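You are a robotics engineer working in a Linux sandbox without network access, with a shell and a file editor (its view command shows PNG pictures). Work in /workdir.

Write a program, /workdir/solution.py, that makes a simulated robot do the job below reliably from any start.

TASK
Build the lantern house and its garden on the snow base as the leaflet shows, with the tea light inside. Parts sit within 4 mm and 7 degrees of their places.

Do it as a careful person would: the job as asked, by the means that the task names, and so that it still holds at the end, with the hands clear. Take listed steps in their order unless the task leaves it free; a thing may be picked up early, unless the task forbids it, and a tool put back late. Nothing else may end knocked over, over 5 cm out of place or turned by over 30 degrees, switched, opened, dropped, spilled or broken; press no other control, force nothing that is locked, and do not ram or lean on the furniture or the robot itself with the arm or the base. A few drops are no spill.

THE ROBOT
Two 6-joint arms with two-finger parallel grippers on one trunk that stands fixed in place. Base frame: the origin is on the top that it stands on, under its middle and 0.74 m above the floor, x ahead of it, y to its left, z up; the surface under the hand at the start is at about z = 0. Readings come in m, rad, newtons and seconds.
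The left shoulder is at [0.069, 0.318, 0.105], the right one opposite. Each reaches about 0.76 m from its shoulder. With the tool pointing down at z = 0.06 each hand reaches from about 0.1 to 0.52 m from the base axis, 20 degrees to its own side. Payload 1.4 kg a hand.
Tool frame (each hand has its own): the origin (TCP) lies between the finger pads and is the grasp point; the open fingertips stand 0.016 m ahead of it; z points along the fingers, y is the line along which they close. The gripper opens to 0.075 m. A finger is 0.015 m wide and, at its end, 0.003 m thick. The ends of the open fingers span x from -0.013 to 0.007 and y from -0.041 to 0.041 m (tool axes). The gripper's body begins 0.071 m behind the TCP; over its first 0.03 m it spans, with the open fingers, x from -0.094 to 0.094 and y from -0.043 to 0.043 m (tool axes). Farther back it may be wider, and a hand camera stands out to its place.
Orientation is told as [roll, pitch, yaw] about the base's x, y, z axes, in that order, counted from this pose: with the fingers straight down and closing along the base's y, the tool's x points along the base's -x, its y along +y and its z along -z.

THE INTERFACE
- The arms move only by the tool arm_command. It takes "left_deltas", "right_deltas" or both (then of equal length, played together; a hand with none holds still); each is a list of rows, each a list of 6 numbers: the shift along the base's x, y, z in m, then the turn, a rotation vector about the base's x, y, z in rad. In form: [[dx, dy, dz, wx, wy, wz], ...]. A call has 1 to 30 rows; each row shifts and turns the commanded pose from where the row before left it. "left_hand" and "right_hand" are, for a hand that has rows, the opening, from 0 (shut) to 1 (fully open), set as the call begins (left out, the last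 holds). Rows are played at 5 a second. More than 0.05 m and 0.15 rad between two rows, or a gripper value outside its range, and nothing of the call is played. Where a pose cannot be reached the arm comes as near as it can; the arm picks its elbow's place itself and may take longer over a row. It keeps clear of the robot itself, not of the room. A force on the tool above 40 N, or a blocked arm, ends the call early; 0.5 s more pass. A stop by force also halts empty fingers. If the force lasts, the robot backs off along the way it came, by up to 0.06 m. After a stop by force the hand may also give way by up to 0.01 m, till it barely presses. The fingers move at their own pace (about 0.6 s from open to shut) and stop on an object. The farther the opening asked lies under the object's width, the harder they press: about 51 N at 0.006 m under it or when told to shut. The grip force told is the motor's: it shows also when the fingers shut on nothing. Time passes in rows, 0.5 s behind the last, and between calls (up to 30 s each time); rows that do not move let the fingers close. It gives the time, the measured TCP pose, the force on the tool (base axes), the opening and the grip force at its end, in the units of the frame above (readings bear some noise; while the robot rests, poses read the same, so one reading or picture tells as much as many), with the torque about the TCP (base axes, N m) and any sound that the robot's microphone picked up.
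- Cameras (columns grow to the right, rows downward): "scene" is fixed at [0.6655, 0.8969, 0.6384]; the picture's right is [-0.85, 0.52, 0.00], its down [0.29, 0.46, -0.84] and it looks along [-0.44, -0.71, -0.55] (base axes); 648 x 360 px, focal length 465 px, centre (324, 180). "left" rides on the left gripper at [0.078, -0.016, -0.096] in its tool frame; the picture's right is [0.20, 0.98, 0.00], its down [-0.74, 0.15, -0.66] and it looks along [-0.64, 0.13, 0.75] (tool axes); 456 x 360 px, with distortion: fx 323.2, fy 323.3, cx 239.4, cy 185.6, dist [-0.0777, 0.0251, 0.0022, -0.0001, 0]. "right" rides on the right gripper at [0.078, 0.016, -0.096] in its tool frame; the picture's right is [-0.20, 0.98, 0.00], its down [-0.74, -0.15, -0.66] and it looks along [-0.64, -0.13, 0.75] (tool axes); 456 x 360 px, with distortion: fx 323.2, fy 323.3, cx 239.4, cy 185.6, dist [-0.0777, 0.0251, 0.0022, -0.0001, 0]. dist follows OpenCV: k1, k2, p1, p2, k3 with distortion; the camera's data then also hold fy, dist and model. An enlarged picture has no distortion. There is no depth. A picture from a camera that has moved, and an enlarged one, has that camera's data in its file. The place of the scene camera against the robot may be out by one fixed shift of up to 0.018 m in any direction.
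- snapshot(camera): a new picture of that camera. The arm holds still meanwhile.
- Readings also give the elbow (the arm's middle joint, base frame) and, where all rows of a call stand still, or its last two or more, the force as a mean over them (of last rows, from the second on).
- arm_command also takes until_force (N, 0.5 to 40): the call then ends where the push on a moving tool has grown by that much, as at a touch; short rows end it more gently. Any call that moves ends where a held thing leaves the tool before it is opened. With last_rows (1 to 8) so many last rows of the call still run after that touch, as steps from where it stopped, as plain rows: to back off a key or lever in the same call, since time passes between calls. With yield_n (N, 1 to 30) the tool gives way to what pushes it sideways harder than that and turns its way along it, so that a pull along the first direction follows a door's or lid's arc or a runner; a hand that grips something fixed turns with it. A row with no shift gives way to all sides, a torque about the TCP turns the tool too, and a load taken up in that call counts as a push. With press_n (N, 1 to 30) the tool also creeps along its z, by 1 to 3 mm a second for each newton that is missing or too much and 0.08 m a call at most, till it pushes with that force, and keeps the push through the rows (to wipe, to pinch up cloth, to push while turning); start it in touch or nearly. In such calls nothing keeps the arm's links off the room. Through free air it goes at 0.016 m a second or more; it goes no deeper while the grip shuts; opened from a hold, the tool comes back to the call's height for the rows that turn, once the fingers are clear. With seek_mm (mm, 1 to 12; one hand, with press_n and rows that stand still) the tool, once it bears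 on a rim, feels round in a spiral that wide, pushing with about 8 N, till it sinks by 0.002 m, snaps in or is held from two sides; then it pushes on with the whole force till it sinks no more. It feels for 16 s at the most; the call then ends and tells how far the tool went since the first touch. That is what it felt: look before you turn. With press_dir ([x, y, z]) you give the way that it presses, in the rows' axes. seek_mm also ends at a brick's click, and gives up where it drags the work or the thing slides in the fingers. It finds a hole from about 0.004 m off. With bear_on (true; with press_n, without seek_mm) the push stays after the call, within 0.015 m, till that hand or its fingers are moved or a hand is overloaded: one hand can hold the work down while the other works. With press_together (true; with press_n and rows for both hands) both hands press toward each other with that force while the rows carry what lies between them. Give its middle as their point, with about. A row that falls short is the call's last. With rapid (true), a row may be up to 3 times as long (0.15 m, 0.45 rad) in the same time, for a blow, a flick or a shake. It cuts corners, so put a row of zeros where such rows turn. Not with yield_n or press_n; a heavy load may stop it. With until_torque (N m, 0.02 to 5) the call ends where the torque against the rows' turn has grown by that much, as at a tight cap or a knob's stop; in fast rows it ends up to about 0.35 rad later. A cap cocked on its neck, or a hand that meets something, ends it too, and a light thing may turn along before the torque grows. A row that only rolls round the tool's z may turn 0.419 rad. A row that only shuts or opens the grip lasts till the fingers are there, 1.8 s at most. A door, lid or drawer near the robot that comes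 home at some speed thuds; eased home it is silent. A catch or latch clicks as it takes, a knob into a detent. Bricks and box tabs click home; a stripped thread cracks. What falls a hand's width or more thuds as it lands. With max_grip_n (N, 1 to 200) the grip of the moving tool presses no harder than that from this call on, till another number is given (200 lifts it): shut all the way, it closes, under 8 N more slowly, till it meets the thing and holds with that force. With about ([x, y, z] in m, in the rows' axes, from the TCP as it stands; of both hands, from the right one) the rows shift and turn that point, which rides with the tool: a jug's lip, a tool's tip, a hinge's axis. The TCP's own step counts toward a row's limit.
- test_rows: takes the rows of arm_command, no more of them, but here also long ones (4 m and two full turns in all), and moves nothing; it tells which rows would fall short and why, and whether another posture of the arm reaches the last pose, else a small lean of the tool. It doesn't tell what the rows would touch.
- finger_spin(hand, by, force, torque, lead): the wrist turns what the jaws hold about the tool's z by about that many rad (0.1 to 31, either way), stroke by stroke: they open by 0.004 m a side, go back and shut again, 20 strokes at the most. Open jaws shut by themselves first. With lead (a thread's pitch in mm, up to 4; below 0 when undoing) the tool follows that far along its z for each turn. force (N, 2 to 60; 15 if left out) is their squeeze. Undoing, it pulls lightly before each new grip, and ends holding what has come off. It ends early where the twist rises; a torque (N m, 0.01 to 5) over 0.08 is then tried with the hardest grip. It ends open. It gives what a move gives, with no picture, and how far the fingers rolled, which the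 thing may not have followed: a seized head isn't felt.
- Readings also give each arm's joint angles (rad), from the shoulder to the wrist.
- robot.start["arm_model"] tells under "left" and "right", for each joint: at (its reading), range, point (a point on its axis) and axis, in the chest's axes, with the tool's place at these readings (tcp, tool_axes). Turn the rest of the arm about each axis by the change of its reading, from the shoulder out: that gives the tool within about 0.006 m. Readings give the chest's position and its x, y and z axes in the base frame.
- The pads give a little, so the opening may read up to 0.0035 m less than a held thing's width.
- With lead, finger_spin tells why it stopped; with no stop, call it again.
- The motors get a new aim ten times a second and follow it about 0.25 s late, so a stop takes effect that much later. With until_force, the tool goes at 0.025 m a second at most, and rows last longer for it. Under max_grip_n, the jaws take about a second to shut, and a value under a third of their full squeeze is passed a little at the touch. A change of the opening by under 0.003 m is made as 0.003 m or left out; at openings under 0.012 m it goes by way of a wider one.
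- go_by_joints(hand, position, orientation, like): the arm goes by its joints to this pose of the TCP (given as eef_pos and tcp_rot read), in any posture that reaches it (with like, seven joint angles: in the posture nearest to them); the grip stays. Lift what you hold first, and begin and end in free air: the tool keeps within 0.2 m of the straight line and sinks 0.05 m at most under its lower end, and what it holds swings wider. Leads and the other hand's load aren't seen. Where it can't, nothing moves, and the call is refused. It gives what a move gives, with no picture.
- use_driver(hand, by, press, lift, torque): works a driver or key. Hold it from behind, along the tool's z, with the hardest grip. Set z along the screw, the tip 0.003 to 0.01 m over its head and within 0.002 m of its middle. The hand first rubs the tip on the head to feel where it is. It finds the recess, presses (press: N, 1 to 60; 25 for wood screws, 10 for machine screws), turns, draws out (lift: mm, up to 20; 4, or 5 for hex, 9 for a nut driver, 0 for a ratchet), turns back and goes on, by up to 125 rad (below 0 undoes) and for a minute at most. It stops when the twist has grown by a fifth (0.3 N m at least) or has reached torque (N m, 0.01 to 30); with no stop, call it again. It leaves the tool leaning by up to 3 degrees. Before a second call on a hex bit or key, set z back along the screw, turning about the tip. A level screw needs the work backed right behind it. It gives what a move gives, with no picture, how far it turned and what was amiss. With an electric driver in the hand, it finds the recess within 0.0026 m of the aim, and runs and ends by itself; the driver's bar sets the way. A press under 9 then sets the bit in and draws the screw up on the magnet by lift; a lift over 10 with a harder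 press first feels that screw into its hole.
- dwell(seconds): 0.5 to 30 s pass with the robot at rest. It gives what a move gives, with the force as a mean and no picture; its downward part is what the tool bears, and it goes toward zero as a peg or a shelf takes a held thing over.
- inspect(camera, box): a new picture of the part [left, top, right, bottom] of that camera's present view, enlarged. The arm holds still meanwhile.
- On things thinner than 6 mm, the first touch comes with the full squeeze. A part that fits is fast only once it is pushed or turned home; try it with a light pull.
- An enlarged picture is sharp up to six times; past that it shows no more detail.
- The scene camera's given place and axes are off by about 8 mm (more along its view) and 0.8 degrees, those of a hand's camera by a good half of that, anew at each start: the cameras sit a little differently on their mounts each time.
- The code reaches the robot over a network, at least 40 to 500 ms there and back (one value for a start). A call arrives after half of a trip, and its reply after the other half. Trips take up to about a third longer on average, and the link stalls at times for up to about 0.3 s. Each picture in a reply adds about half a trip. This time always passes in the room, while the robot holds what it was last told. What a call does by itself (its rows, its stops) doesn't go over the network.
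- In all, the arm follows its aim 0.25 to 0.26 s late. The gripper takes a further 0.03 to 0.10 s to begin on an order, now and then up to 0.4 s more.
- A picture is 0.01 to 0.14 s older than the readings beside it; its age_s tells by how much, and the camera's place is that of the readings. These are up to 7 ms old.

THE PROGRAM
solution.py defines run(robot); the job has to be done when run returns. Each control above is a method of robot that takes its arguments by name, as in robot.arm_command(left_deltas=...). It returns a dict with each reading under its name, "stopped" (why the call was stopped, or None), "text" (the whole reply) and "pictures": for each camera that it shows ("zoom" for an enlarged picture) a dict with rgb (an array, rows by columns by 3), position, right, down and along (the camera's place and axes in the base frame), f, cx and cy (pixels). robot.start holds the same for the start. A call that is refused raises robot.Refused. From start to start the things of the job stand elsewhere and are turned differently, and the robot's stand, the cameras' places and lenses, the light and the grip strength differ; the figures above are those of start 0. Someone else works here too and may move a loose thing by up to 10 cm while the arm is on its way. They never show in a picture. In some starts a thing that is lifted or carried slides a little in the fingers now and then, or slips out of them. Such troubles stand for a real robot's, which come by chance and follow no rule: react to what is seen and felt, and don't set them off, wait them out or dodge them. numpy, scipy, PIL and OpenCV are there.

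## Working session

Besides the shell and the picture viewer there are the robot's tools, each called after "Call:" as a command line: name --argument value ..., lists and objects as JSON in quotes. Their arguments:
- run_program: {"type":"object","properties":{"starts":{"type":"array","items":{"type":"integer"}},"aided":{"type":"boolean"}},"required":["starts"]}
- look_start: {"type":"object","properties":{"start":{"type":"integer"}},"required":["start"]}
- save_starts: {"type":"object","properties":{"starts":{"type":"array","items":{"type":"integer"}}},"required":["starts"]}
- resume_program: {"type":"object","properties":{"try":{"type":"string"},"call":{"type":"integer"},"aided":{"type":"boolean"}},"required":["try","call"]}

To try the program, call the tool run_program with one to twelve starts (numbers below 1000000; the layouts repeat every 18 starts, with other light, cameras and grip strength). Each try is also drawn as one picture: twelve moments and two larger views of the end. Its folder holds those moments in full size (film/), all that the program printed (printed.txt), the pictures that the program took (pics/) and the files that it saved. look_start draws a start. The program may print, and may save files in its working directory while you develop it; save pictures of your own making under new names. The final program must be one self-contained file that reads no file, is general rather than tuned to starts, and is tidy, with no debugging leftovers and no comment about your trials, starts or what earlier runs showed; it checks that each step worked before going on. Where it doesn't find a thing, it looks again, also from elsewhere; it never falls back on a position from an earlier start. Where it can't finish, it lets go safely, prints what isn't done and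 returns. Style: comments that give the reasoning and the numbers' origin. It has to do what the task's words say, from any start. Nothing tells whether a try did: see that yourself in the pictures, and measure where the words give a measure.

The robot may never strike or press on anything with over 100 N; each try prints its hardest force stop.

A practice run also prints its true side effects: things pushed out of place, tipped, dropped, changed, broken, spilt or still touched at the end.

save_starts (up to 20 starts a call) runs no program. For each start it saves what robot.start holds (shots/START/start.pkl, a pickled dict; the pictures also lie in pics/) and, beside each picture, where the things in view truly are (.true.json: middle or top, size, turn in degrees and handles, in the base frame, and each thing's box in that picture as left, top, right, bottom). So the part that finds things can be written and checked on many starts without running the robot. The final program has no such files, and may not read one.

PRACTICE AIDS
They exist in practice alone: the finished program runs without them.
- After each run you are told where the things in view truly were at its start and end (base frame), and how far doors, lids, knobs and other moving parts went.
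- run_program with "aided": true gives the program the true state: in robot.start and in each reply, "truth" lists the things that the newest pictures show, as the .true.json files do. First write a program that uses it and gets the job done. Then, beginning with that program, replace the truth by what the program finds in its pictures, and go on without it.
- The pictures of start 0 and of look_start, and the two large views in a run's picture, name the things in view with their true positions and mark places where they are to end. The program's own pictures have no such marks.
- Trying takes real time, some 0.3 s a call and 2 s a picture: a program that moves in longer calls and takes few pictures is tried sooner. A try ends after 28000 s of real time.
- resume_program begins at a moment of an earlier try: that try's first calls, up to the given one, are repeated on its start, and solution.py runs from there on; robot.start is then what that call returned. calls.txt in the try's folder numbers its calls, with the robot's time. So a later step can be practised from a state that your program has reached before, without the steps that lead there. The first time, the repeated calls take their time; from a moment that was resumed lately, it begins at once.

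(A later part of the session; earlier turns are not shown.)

```bash
cd /workdir && ls -la . src dev runs | head -100 && cat src/a_geom.py src/b_kin.py
```

```text
.:
total 56
drwxr-xr-x  8 agent agent  4096 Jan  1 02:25 .
drwxr-xr-x 22 root  root   4096 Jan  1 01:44 ..
drwxr-xr-x  2 agent agent  4096 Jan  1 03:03 dev
drwxr-xr-x  2 agent agent  4096 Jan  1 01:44 pics
drwxr-xr-x 17 agent agent  4096 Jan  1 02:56 runs
drwxr-xr-x 20 agent agent  4096 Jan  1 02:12 shots
-rw-r--r--  1 agent agent 20023 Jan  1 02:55 solution.py
drwxr-xr-x  2 agent agent  4096 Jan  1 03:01 src
drwxr-xr-x  3 agent agent  4096 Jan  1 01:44 start0

dev:
total 116
drwxr-xr-x 2 agent agent 4096 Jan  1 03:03 .
drwxr-xr-x 8 agent agent 4096 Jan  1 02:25 ..
-rw-r--r-- 1 agent agent  988 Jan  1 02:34 a3.py
-rw-r--r-- 1 agent agent 2833 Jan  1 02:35 a4.py
-rw-r--r-- 1 agent agent 1942 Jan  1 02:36 a5.py
-rw-r--r-- 1 agent agent 1306 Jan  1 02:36 a6.py
-rw-r--r-- 1 agent agent 1030 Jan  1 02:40 a7.py
-rw-r--r-- 1 agent agent  824 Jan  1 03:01 c1.py
-rw-r--r-- 1 agent agent 3646 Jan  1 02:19 core0.py
-rw-r--r-- 1 agent agent 1602 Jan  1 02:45 draw_layouts.py
-rw-r--r-- 1 agent agent  941 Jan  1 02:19 e1.py
-rw-r--r-- 1 agent agent  904 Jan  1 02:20 e2.py
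-rw-r--r-- 1 agent agent 1467 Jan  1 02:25 e3.py
-rw-r--r-- 1 agent agent 2316 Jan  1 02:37 e4.py
-rw-r--r-- 1 agent agent 3595 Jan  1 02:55 e5.py
-rw-r--r-- 1 agent agent 3828 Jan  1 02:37 exp_common.py
-rw-r--r-- 1 agent agent 1133 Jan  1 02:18 kin0.py
-rw-r--r-- 1 agent agent  831 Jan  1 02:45 layouts.py
-rw-r--r-- 1 agent agent 1240 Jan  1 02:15 leaf.py
-rw-r--r-- 1 agent agent  591 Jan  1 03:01 m1.py
-rw-r--r-- 1 agent agent 1350 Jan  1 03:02 m2.py
-rw-r--r-- 1 agent agent 2775 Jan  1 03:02 m3.py
-rw-r--r-- 1 agent agent 2659 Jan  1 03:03 m4.py
-rw-r--r-- 1 agent agent  340 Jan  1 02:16 parts.py
-rw-r--r-- 1 agent agent  808 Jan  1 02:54 s1.py
-rw-r--r-- 1 agent agent 3625 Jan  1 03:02 shapes0.py
-rw-r--r-- 1 agent agent  573 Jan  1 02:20 v.py
-rw-r--r-- 1 agent agent 1775 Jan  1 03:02 vlib.py
-rw-r--r-- 1 agent agent 3667 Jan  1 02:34 xlib.py

runs:
total 68
drwxr-xr-x 17 agent agent 4096 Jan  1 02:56 .
drwxr-xr-x  8 agent agent 4096 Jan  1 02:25 ..
drwxr-xr-x  4 agent agent 4096 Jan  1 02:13 002_start0
drwxr-xr-x  4 agent agent 4096 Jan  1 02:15 003_start11
drwxr-xr-x  4 agent agent 4096 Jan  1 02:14 003_start12
drwxr-xr-x  4 agent agent 4096 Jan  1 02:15 003_start26
drwxr-xr-x  4 agent agent 4096 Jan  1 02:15 003_start8
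drwxr-xr-x  4 agent agent 4096 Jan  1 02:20 004_start2
drwxr-xr-x  4 agent agent 4096 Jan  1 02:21 005_start13
drwxr-xr-x  4 agent agent 4096 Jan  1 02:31 006_start15
drwxr-xr-x  4 agent agent 4096 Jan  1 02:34 006_start17
drwxr-xr-x  4 agent agent 4096 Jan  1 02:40 007_start14
drwxr-xr-x  4 agent agent 4096 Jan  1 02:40 007_start8
drwxr-xr-x  4 agent agent 4096 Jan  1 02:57 008_start0
drwxr-xr-x  4 agent agent 4096 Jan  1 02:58 008_start1
drwxr-xr-x  4 agent agent 4096 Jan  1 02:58 008_start3
drwxr-xr-x  4 agent agent 4096 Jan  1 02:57 008_start5

src:
total 36
drwxr-xr-x 2 agent agent 4096 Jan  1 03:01 .
drwxr-xr-x 8 agent agent 4096 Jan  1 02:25 ..
-rw-r--r-- 1 agent agent 2724 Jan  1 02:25 a_geom.py
-rw-r--r-- 1 agent agent 2774 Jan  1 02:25 b_kin.py
-rw-r--r-- 1 agent agent 9065 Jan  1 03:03 c_solid.py
-rw-r--r-- 1 agent agent 7238 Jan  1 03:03 e_vision.py
import numpy as np
import cv2
from scipy.spatial.transform import Rotation

MM = 0.001
DEG = np.pi / 180
EX, EY, EZ = np.eye(3)


# ---------------------------------------------------------------- geometry

def rot(vector):
    return Rotation.from_rotvec(vector).as_matrix()


def rotvec(matrix):
    return Rotation.from_matrix(matrix).as_rotvec()


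def pose(R=None, p=None):
    """4 x 4 pose(s) from rotation(s) and place(s)."""
    R = np.eye(3) if R is None else np.asarray(R, float)
    p = np.zeros(3) if p is None else np.asarray(p, float)
    T = np.zeros(np.broadcast_shapes(R.shape[:-2], p.shape[:-1]) + (4, 4))
    T[..., :3, :3], T[..., :3, 3], T[..., 3, 3] = R, p, 1
    return T


def turn(axis, angle):
    """Pose(s) turned about coordinate axis 0, 1 or 2."""
    c, s = np.cos(angle), np.sin(angle)
    T = np.zeros(np.shape(angle) + (4, 4))
    i, j = (axis + 1) % 3, (axis + 2) % 3
    T[..., axis, axis] = T[..., 3, 3] = 1
    T[..., i, i], T[..., i, j], T[..., j, i], T[..., j, j] = c, -s, s, c
    return T


def shift(x=0.0, y=0.0, z=0.0):
    return pose(p=np.stack(np.broadcast_arrays(x, y, z), -1))


def standing(x, y, z=0.0, yaw=0.0):
    return shift(x, y, z) @ turn(2, yaw)


def inv(T):
    Rt = np.swapaxes(T[..., :3, :3], -1, -2)
    return pose(Rt, -(Rt @ T[..., :3, 3:])[..., 0])


def apply(T, points):
    """Points (n x 3) carried by one pose, or by each of a stack of poses."""
    return points @ np.swapaxes(T[..., :3, :3], -1, -2) + T[..., None, :3, 3]


def place_of(T):
    return T[..., :3, 3]


def yaw_of(T):
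    return np.arctan2(T[..., 1, 0], T[..., 0, 0])


def tilt_of(T):
    return np.arccos(np.clip(T[..., 2, 2], -1, 1))


def norm(v):
    return np.sqrt((np.asarray(v) ** 2).sum(-1))


def unit(v):
    return v / np.maximum(norm(v), 1e-12)[..., None]


def wrap(angle):
    return (angle + np.pi) % (2 * np.pi) - np.pi


def step_between(A, B):
    """Shift and turn (base axes) that lead from pose A to pose B: a row of arm_command."""
    return np.concatenate([place_of(B) - place_of(A), rotvec(B[..., :3, :3] @ np.swapaxes(A[..., :3, :3], -1, -2))], -1)


def stepped(T, step):
    step = np.asarray(step, float)
    return pose(rot(step[..., 3:]) @ T[..., :3, :3], place_of(T) + step[..., :3])


def line(A, B, length, angle):
    """Poses from just after A up to B, at most `length` and `angle` apart."""
    step = step_between(A, B)
    n = int(max(1, np.ceil(max(norm(step[:3]) / length, norm(step[3:]) / angle) - 1e-6)))
    return stepped(A, np.arange(1, n + 1)[:, None] / n * step)


def combinations(*axes):
    """Every combination of the given values, one flat array for each axis."""
    return [a.ravel() for a in np.meshgrid(*axes, indexing="ij")]


# ---------------------------------------------------------------- the arms
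# Link lengths and joint ranges are those of robot.start["arm_model"], brought to the upright posture.

HANDS = ("left", "right")
SIDE = {"left": 1, "right": -1}
UPPER_ARM, FOREARM, WRIST_DROP = 0.264, (0.245, 0.06), 0.074
SHOULDER_OFFSET = 0.02
WRIST_TO_TCP = np.array([-0.044, 0.0, -0.1663])
JOINT_LOW = np.array([-2.583, -1.536, 0.035, -1.536, 0.035, -2.059])
JOINT_HIGH = np.array([3.019, 2.059, 3.054, 1.536, 3.107, 2.059])
FINGERS_DOWN = pose(np.diag([-1.0, 1.0, -1.0]))
FULL_GAP = 0.075


def arm_foot(hand):
    return np.array([0.06, 0.3 * SIDE[hand], 0.105])


def link_frames(hand, q):
    """Frames of upper arm, forearm, wrist link and tool for joint angles q (... x 6)."""
    s = -SIDE[hand]                                      # the left arm counts three joints the other way
    upper = pose(p=arm_foot(hand)) @ turn(2, s * q[..., 0]) @ shift(x=SHOULDER_OFFSET) @ turn(1, q[..., 1])
    fore = upper @ shift(z=UPPER_ARM) @ turn(1, q[..., 2] - np.pi / 2)
    wrist = fore @ shift(FOREARM[0], 0, FOREARM[1]) @ turn(1, q[..., 3] - np.pi / 2) @ shift(z=-WRIST_DROP)
    tool = (wrist @ turn(0, -s * (q[..., 4] - np.pi / 2)) @ turn(2, -s * q[..., 5])
            @ pose(p=WRIST_TO_TCP) @ FINGERS_DOWN)
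    return upper, fore, wrist, tool


def forward(hand, q):
    return link_frames(hand, q)[-1]


def inverse(hand, T):
    """Joint angles for tool pose(s) T, and how far (rad) they stay from the ends of their ranges."""
    s = -SIDE[hand]
    R = (T @ FINGERS_DOWN)[..., :3, :3]
    w = place_of(T) - R @ WRIST_TO_TCP - arm_foot(hand)
    swing = np.arctan2(w[..., 1], w[..., 0])
    M = turn(2, -swing)[..., :3, :3] @ R
    pitch = np.arctan2(M[..., 0, 2], M[..., 2, 2])
    side = -np.arcsin(np.clip(M[..., 1, 2], -1, 1))
    roll = np.arctan2(M[..., 1, 0], M[..., 1, 1])
    x = np.hypot(w[..., 0], w[..., 1]) - SHOULDER_OFFSET + WRIST_DROP * np.sin(pitch)
    z = w[..., 2] + WRIST_DROP * np.cos(pitch)
    fore = np.hypot(*FOREARM)
    cos_bend = (x * x + z * z - UPPER_ARM ** 2 - fore ** 2) / (2 * UPPER_ARM * fore)
    bend = np.arccos(np.clip(cos_bend, -1, 1))
    q2 = np.arctan2(x, z) - np.arctan2(fore * np.sin(bend), UPPER_ARM + fore * np.cos(bend))
    q3 = bend + np.arctan2(FOREARM[1], FOREARM[0])
    q = np.stack([s * swing, q2, q3, wrap(pitch - q2 - q3 + np.pi), np.pi / 2 - s * side, -s * roll], -1)
    return q, np.where(np.abs(cos_bend) < 1, joint_room(q), -1.0)


def joint_room(q):
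    """Distance from the joints' ends; a nearly straight elbow and a wrist near its singular pose count as ends."""
    room = np.minimum(q - JOINT_LOW, JOINT_HIGH - q)
    return np.minimum(room.min(-1), np.minimum(q[..., 2] - 0.50, 1.1 - np.abs(q[..., 4] - np.pi / 2)))
```

```bash
cd /workdir && cat src/c_solid.py src/e_vision.py
```

```text
# ---------------------------------------------------------------- solids
# A solid gives distances (for clearance and for what hides what), points on its skin (for colours and for carried
# things) and edges (for fitting it into a picture). An edge is a row of five vectors and a colour: its place, its
# direction, the normals of its two faces, and the way out of the solid.

def along(corners, spacing, closed=True):
    """Points spread along a polygon, and the direction of its side at each."""
    points, directions = [], []
    for a, b in zip(corners, np.roll(corners, -1, 0) if closed else corners[1:]):
        n = max(1, int(round(norm(b - a) / spacing)))
        points.append(a + ((np.arange(n) + 0.5) / n)[:, None] * (b - a))
        directions.append(np.tile(unit(b - a), (n, 1)))
    return np.vstack(points), np.vstack(directions)


def edge_rows(point, direction, face_a, face_b, out=None):
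    out = face_a + face_b if out is None else out
    return np.stack(np.broadcast_arrays(point, direction, face_a, face_b, out), -2).reshape(-1, 5, 3)


def carried(T, rows):
    """Rows of one place and some directions, seen from the frame that T leads to."""
    rows = rows @ T[:3, :3].T
    rows[:, 0] += place_of(T)
    return rows


def swept(vectors, angles):
    """Vectors turned about z by each of the angles."""
    return apply(turn(2, angles), vectors)


class Solid:
    """An outline (mm, in x and z, anticlockwise) extruded along y or, with no thickness, turned about z."""
    CELL, BORDER = 0.4 * MM, 0.02
    FACETS = 48

    def __init__(self, outline, thickness=None, paint=None, at=None):
        flat = np.array(outline, float) * MM
        self.corners = np.insert(flat, 1, 0, 1)
        self.half = None if thickness is None else thickness * MM / 2
        self.paint, self.at = paint, np.eye(4) if at is None else at
        self.size = np.ptp(flat, axis=0).max()
        if not self.half:
            flat = np.vstack([flat, flat[::-1] * [-1, 1]])
        self.low, self.high = flat.min(0) - self.BORDER, flat.max(0) + self.BORDER
        self.cell = max(self.CELL, self.size / 400)
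        mask = np.zeros(np.ceil((self.high - self.low) / self.cell).astype(int)[::-1] + 1, np.uint8)
        cv2.fillPoly(mask, [np.round((flat - self.low) / self.cell * 16).astype(np.int32)], 1, shift=4)
        outside, inside = (cv2.distanceTransform(m, cv2.DIST_L2, cv2.DIST_MASK_PRECISE) for m in (1 - mask, mask))
        self.table = np.where(mask, 1 - inside, outside) * self.cell

    def distance(self, points):
        """Signed distance from the solid."""
        points = (points - place_of(self.at)) @ self.at[:3, :3]
        u = points[..., 0] if self.half else np.hypot(points[..., 0], points[..., 1])
        v = points[..., 2]
        uc, vc = np.clip(u, self.low[0], self.high[0]), np.clip(v, self.low[1], self.high[1])
        d = self.table[((vc - self.low[1]) / self.cell + 0.5).astype(int), ((uc - self.low[0]) / self.cell + 0.5).astype(int)]
        d = d + 0.85 * np.hypot(u - uc, v - vc)
        if not self.half:
            return d
        e = np.abs(points[..., 1]) - self.half
        return np.minimum(np.maximum(d, e), 0) + np.hypot(np.maximum(d, 0), np.maximum(e, 0))

    def skin(self, spacing):
        """Rows of a point on the surface and the normal there, about evenly spread."""
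        rim, direction = along(self.corners, spacing, closed=bool(self.half))
        rows = np.stack([rim, np.cross(EY, direction)], 1)
        if self.half:
            x, z = combinations(*(np.arange(a + spacing / 2, b, spacing) for a, b in zip(rim.min(0)[::2], rim.max(0)[::2])))
            grid = np.stack([x, 0 * x, z], -1)
            grid = grid[self.distance(apply(self.at, grid)) < 0]
            layers = along(np.outer([-1, 1], self.half * EY), spacing, closed=False)[0]
            rows = [rows + [y, 0 * y] for y in layers]
            rows += [np.stack([grid + s * self.half * EY, 0 * grid + s * EY], 1) for s in (-1, 1)]
        else:
            rows = [swept(row, np.linspace(0, 2 * np.pi, int(2 * np.pi * row[0, 0] / spacing) + 1, endpoint=False) + k)
                    for k, row in enumerate(rows)]
        return carried(self.at, np.vstack(rows))

    def edges(self):
        spacing = max(2 * MM, self.size / 45)
        point, direction = along(self.corners, spacing, closed=bool(self.half))
        normal = np.cross(EY, direction)
        ahead = unit(np.roll(self.corners, -1, 0) - self.corners)
        behind = np.roll(ahead, 1, 0)
        convex = np.cross(ahead, behind)[:, 1] > 1e-6
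        if not self.half:
            convex &= self.corners[:, 0] > 0
        corner, before, after = self.corners[convex], np.cross(EY, behind[convex]), np.cross(EY, ahead[convex])
        if self.half:
            rows = [edge_rows(point + s * self.half * EY, direction, s * EY, normal) for s in (-1, 1)]
            rows += [edge_rows(corner + y, EY, before, after)
                     for y in along(np.outer([-1, 1], self.half * EY), spacing, closed=False)[0]]
        else:
            a, half_facet = np.arange(self.FACETS) * 2 * np.pi / self.FACETS, np.pi / self.FACETS
            rows = [edge_rows(swept(point, a), swept(direction, a), swept(normal, a - half_facet), swept(normal, a + half_facet)),
                    edge_rows(swept(corner, a), swept(EY[None], a), swept(before, a), swept(after, a))]
        return carried(self.at, np.vstack(rows))


class Mark:
    """A line (mm) drawn on a flat face; seen from the side of `facing`, the paint lies to its left."""

    def __init__(self, corners, facing, paint, closed=True):
        point, direction = along(np.array(corners, float) * MM, 2.5 * MM, closed)
        self.rows, self.paint = edge_rows(point, direction, facing, np.zeros(3), np.cross(direction, facing)), paint

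    def edges(self):
        return self.rows


class Body:
    """The shape of a thing: solids, and marks on them, in one frame."""

    def __init__(self, *pieces):
        self.pieces = pieces
        self.solids = [p for p in pieces if isinstance(p, Solid)]
        skins = [s.skin(max(4 * MM, s.size / 18)) for s in self.solids]
        self.skin = np.vstack(skins + [np.zeros((0, 2, 3))])
        self.skin_paint = np.repeat([s.paint for s in self.solids], [len(rows) for rows in skins])
        edges = [p.edges() for p in pieces]
        self.edges = np.vstack(edges)
        self.edge_paint = np.repeat([p.paint for p in pieces], [len(rows) for rows in edges])
        self.middle = (self.edges[:, 0].min(0) + self.edges[:, 0].max(0)) / 2
        self.radius = norm(self.edges[:, 0] - self.middle).max()

    def distance(self, points):
        return np.min([np.ones(points.shape[:-1])] + [s.distance(points) for s in self.solids], 0)


def rectangle(x0, x1, z0, z1):
    return [(x0, z0), (x1, z0), (x1, z1), (x0, z1)]


def arc(radius, x, z, first, last, count):
    return [(x + radius * np.cos(a), z + radius * np.sin(a)) for a in np.linspace(first, last, count) * DEG]


def mirrored(right_half):
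    return right_half + [(-x, z) for x, z in right_half[::-1] if x > 0]


def block(length, width, height, paint=None):
    return Solid(rectangle(-length / 2, length / 2, 0, height), width, paint)


def turned(profile, paint=None, at=None):
    return Solid([(0, profile[0][1])] + profile + [(0, profile[-1][1])], None, paint, at)


def rod(radius, z0, z1, paint=None, at=None):
    return turned([(radius, z0), (radius, z1)], paint, at)


def clearance(centres, radii, obstacles, enough=0.04):
    """Least gap between each set of balls (k x n x 3) and the obstacles (body, pose, extra margin), up to `enough`."""
    gaps = np.full(centres.shape[:2], float(enough))
    flat = centres.reshape(-1, 3)
    all_radii = np.tile(radii, len(centres))
    squares = (flat ** 2).sum(-1)
    for body, T, margin in obstacles:
        middle = apply(T, body.middle[None])[0]
        near = np.nonzero(squares - 2 * flat @ middle + middle @ middle < (body.radius + margin + enough + all_radii) ** 2)[0]
        if len(near):
            d = body.distance(apply(inv(T), flat[near])) - all_radii[near] - margin
            gaps.flat[near] = np.minimum(gaps.flat[near], d)
    return gaps.min(1)


def hidden(eye, points, obstacles):
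    """Which of the points one of the obstacles hides from the eye."""
    length = norm(eye - points)
    ray = (eye - points) / length[:, None]
    result = np.zeros(len(points), bool)
    for body, T, _ in obstacles:
        to_middle = apply(T, body.middle[None])[0] - points
        nearest = (to_middle * ray).sum(1)
        half_chord = np.sqrt(np.maximum(body.radius ** 2 - (to_middle ** 2).sum(1) + nearest ** 2, 0))
        first, last = np.maximum(nearest - half_chord, 0), np.minimum(nearest + half_chord, length)
        k = np.nonzero((last > first) & ~result)[0]
        steps = first[k, None] + (last - first)[k, None] * np.linspace(0, 1, 40) ** 1.4
        samples = points[k, None] + steps[..., None] * ray[k, None]
        result[k] = (body.distance(apply(inv(T), samples)) <= 0).any(1)
    return result


# ---------------------------------------------------------------- pictures

class Picture:
    """A picture with its lens. `pose` is the best guess of the camera's place; `blind` marks the gripper's pixels."""

    def __init__(self, data, pose):
        self.rgb = np.asarray(data["rgb"], np.float32)
        self.focal = np.array([data["f"], data.get("fy") or data["f"]])
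        self.centre = np.array([data["cx"], data["cy"]])
        self.lens = np.zeros(5) if data.get("dist") is None else np.array(data["dist"])
        self.size = np.array(self.rgb.shape[1::-1])
        self.pose = pose
        self.blind = np.zeros(self.rgb.shape[:2], np.float32)

    def bend(self, xy):
        k1, k2, p1, p2, _ = self.lens
        x, y = xy[..., 0], xy[..., 1]
        r2 = x * x + y * y
        grow = 1 + k1 * r2 + k2 * r2 * r2
        return np.stack([x * grow + 2 * p1 * x * y + p2 * (r2 + 2 * x * x), y * grow + p1 * (r2 + 2 * y * y) + 2 * p2 * x * y], -1)

    def pixels(self, points):
        seen = (points - place_of(self.pose)) @ self.pose[:3, :3]
        return self.bend(np.clip(seen[..., :2] / np.maximum(seen[..., 2:], MM), -3, 3)) * self.focal + self.centre

    def on_level(self, pixels, height):
        """Where the rays through these pixels reach the given height."""
        xy = bent = (np.asarray(pixels) - self.centre) / self.focal
        for _ in range(3):
            xy = xy + bent - self.bend(xy)
        ray = np.insert(xy, 2, 1, -1) @ self.pose[:3, :3].T
        return place_of(self.pose) + ray * (height - self.pose[2, 3]) / np.minimum(ray[..., 2:], -0.05)

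    def shows(self, pixels):
        return (sample(self.blind, pixels, outside=1) < 0.01)


def sample(image, pixels, outside=None):
    """The image's values at pixels (... x 2) that need not be whole."""
    grid = np.asarray(pixels, np.float32).reshape(-1, 2)
    count = len(grid)
    grid = np.resize(grid, (count // 512 + 1, 512, 2))
    values = cv2.remap(image, grid, None, cv2.INTER_LINEAR, borderValue=outside or 0,
                       borderMode=cv2.BORDER_REPLICATE if outside is None else cv2.BORDER_CONSTANT)
    return values.reshape((-1,) + image.shape[2:])[:count].reshape(np.shape(pixels)[:-1] + image.shape[2:])


def outline(picture, body, T, obstacles=()):
    """The edges of a body that a picture should show: their rows (body frame), paints and whether they are creases."""
    eye = place_of(inv(T) @ picture.pose)
    point, _, face_a, face_b, _ = body.edges.transpose(1, 0, 2)
    front_a, front_b = (((eye - point) * face).sum(1) > 0 for face in (face_a, face_b))
    crease = front_a & front_b & ((face_a * face_b).sum(1) < 0.5)
    k = np.nonzero((front_a != front_b) | crease)[0]
    k = k[picture.shows(picture.pixels(apply(T, point[k])))]
    lifted = apply(T, point[k] + 0.7 * MM * unit(face_a[k] + face_b[k]))
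    k = k[~hidden(place_of(picture.pose), lifted, [(body, T, 0), *obstacles])]
    return body.edges[k], body.edge_paint[k], crease[k]


def projected(picture, rows, T):
    """Pixels of edge rows and, in the picture, the unit normal of each that leads out of the body."""
    point, direction, _, _, out = carried(T, rows).transpose(1, 0, 2)
    across = np.cross(direction, point - place_of(picture.pose))
    across *= np.where((across * out).sum(1) < 0, -1, 1)[:, None]
    return picture.pixels(point), unit((across @ picture.pose[:3, :3])[:, :2])


def find_edges(picture, pixels, normals, paints, creases, reach):
    """How far (pixels) along each normal the likeliest edge lies, and how plain it is (0 to 1)."""
    steps = np.arange(-2 * reach - 6, 2 * reach + 7) / 2
    line_pixels = pixels[:, None] + steps[:, None] * normals[:, None]
    sideways = normals[:, None, ::-1] * [1, -1]
    colours = sum(sample(picture.rgb, line_pixels + s * sideways) for s in (-1, 0, 1)) / 3
    smooth = colours[:, :-2] + 2 * colours[:, 1:-1] + colours[:, 2:]
    slope = norm(smooth[:, 2:] - smooth[:, :-2])[:, 3:-3] / 4
    inner, outer = colours[:, :-12], colours[:, 12:]
    likeness = paint_likeness(inner / picture.white, paints)
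    likeness = np.where(creases[:, None], likeness * paint_likeness(outer / picture.white, paints), likeness)
    middle, before, after = slope[:, 1:-1], slope[:, :-2], slope[:, 2:]
    contrast = middle / (norm(inner + outer) / 2 + 30)
    plain = contrast ** 2 / (contrast ** 2 + FAINT_EDGE ** 2) * (0.1 + 0.9 * likeness) * ((middle >= before) & (middle > after))
    plain *= picture.shows(line_pixels[:, :-12]) & picture.shows(line_pixels[:, 12:])
    best = (plain * contrast ** 0.3 * np.exp(-(steps[6:-6] / reach) ** 2)).argmax(1)
    at = np.arange(len(best)), best
    peak = (after - before)[at] / np.maximum(2 * middle - before - after, 1e-6)[at] / 4
    return steps[6:-6][best] + np.clip(peak, -0.25, 0.25), plain[at]


class Fit:
    """A pose fitted to edges: `pose`, the share of edges that were met (`support`) and the pose's `information`."""

    def __init__(self, body, T, pictures, frame, doubt, reaches=(6, 4, 3, 2, 2), obstacles=(), start=None):
        """T is the pose expected, to within `doubt`: three shifts and three turns about the axes of `frame`."""
        prior = np.diag(np.asarray(doubt, float) ** -2)
        expected = inv(frame) @ T
        self.pose, self.frame = T if start is None else start, frame
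        for reach in reaches:
            found = []
            for picture in pictures:
                rows, paints, creases = outline(picture, body, self.pose, obstacles)
                pixels, normals = projected(picture, rows, self.pose)
                offset, plain = find_edges(picture, pixels, normals, paints, creases, reach)
                found.append((picture, rows[:, 0], normals, pixels + offset[:, None] * normals, plain, creases))
            for scale in reach * np.array([0.6, 0.35, 0.25, 0.25]):
                A, miss = (np.concatenate(x) for x in zip(*(self.linearise(*f[:4]) for f in found)))
                plain = np.concatenate([f[4] for f in found])
                weight = plain / (1 + (miss / scale) ** 2) ** 2 / EDGE_NOISE ** 2
                moved = inv(frame) @ self.pose @ inv(expected)
                self.information = (A.T * weight) @ A
                step = np.linalg.solve(self.information + prior, (A.T * weight) @ miss - prior @ step_between(np.eye(4), moved))
                self.pose = frame @ stepped(np.eye(4), step) @ inv(frame) @ self.pose
        met = (plain > 0.3) & (np.abs(miss) < 1)
        sharp = ~np.concatenate([f[5] for f in found])
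        self.count, self.support = met.sum(), met[sharp].sum() / max(sharp.sum(), 1)
        self.found, self.miss, self.plain = found, miss, plain

    def linearise(self, picture, points, normals, targets):
        """How each edge's miss (pixels) changes with a small step of the pose, and the miss itself."""
        points = apply(self.pose, points)
        seen = apply(inv(picture.pose), points)
        pull = np.c_[normals, -(normals * seen[:, :2]).sum(1) / seen[:, 2]] * picture.focal[0] / seen[:, 2:]
        pull = pull @ (inv(picture.pose) @ self.frame)[:3, :3]
        return (np.c_[pull, np.cross(apply(inv(self.frame), points), pull)],
                ((targets - picture.pixels(points)) * normals).sum(1))
```

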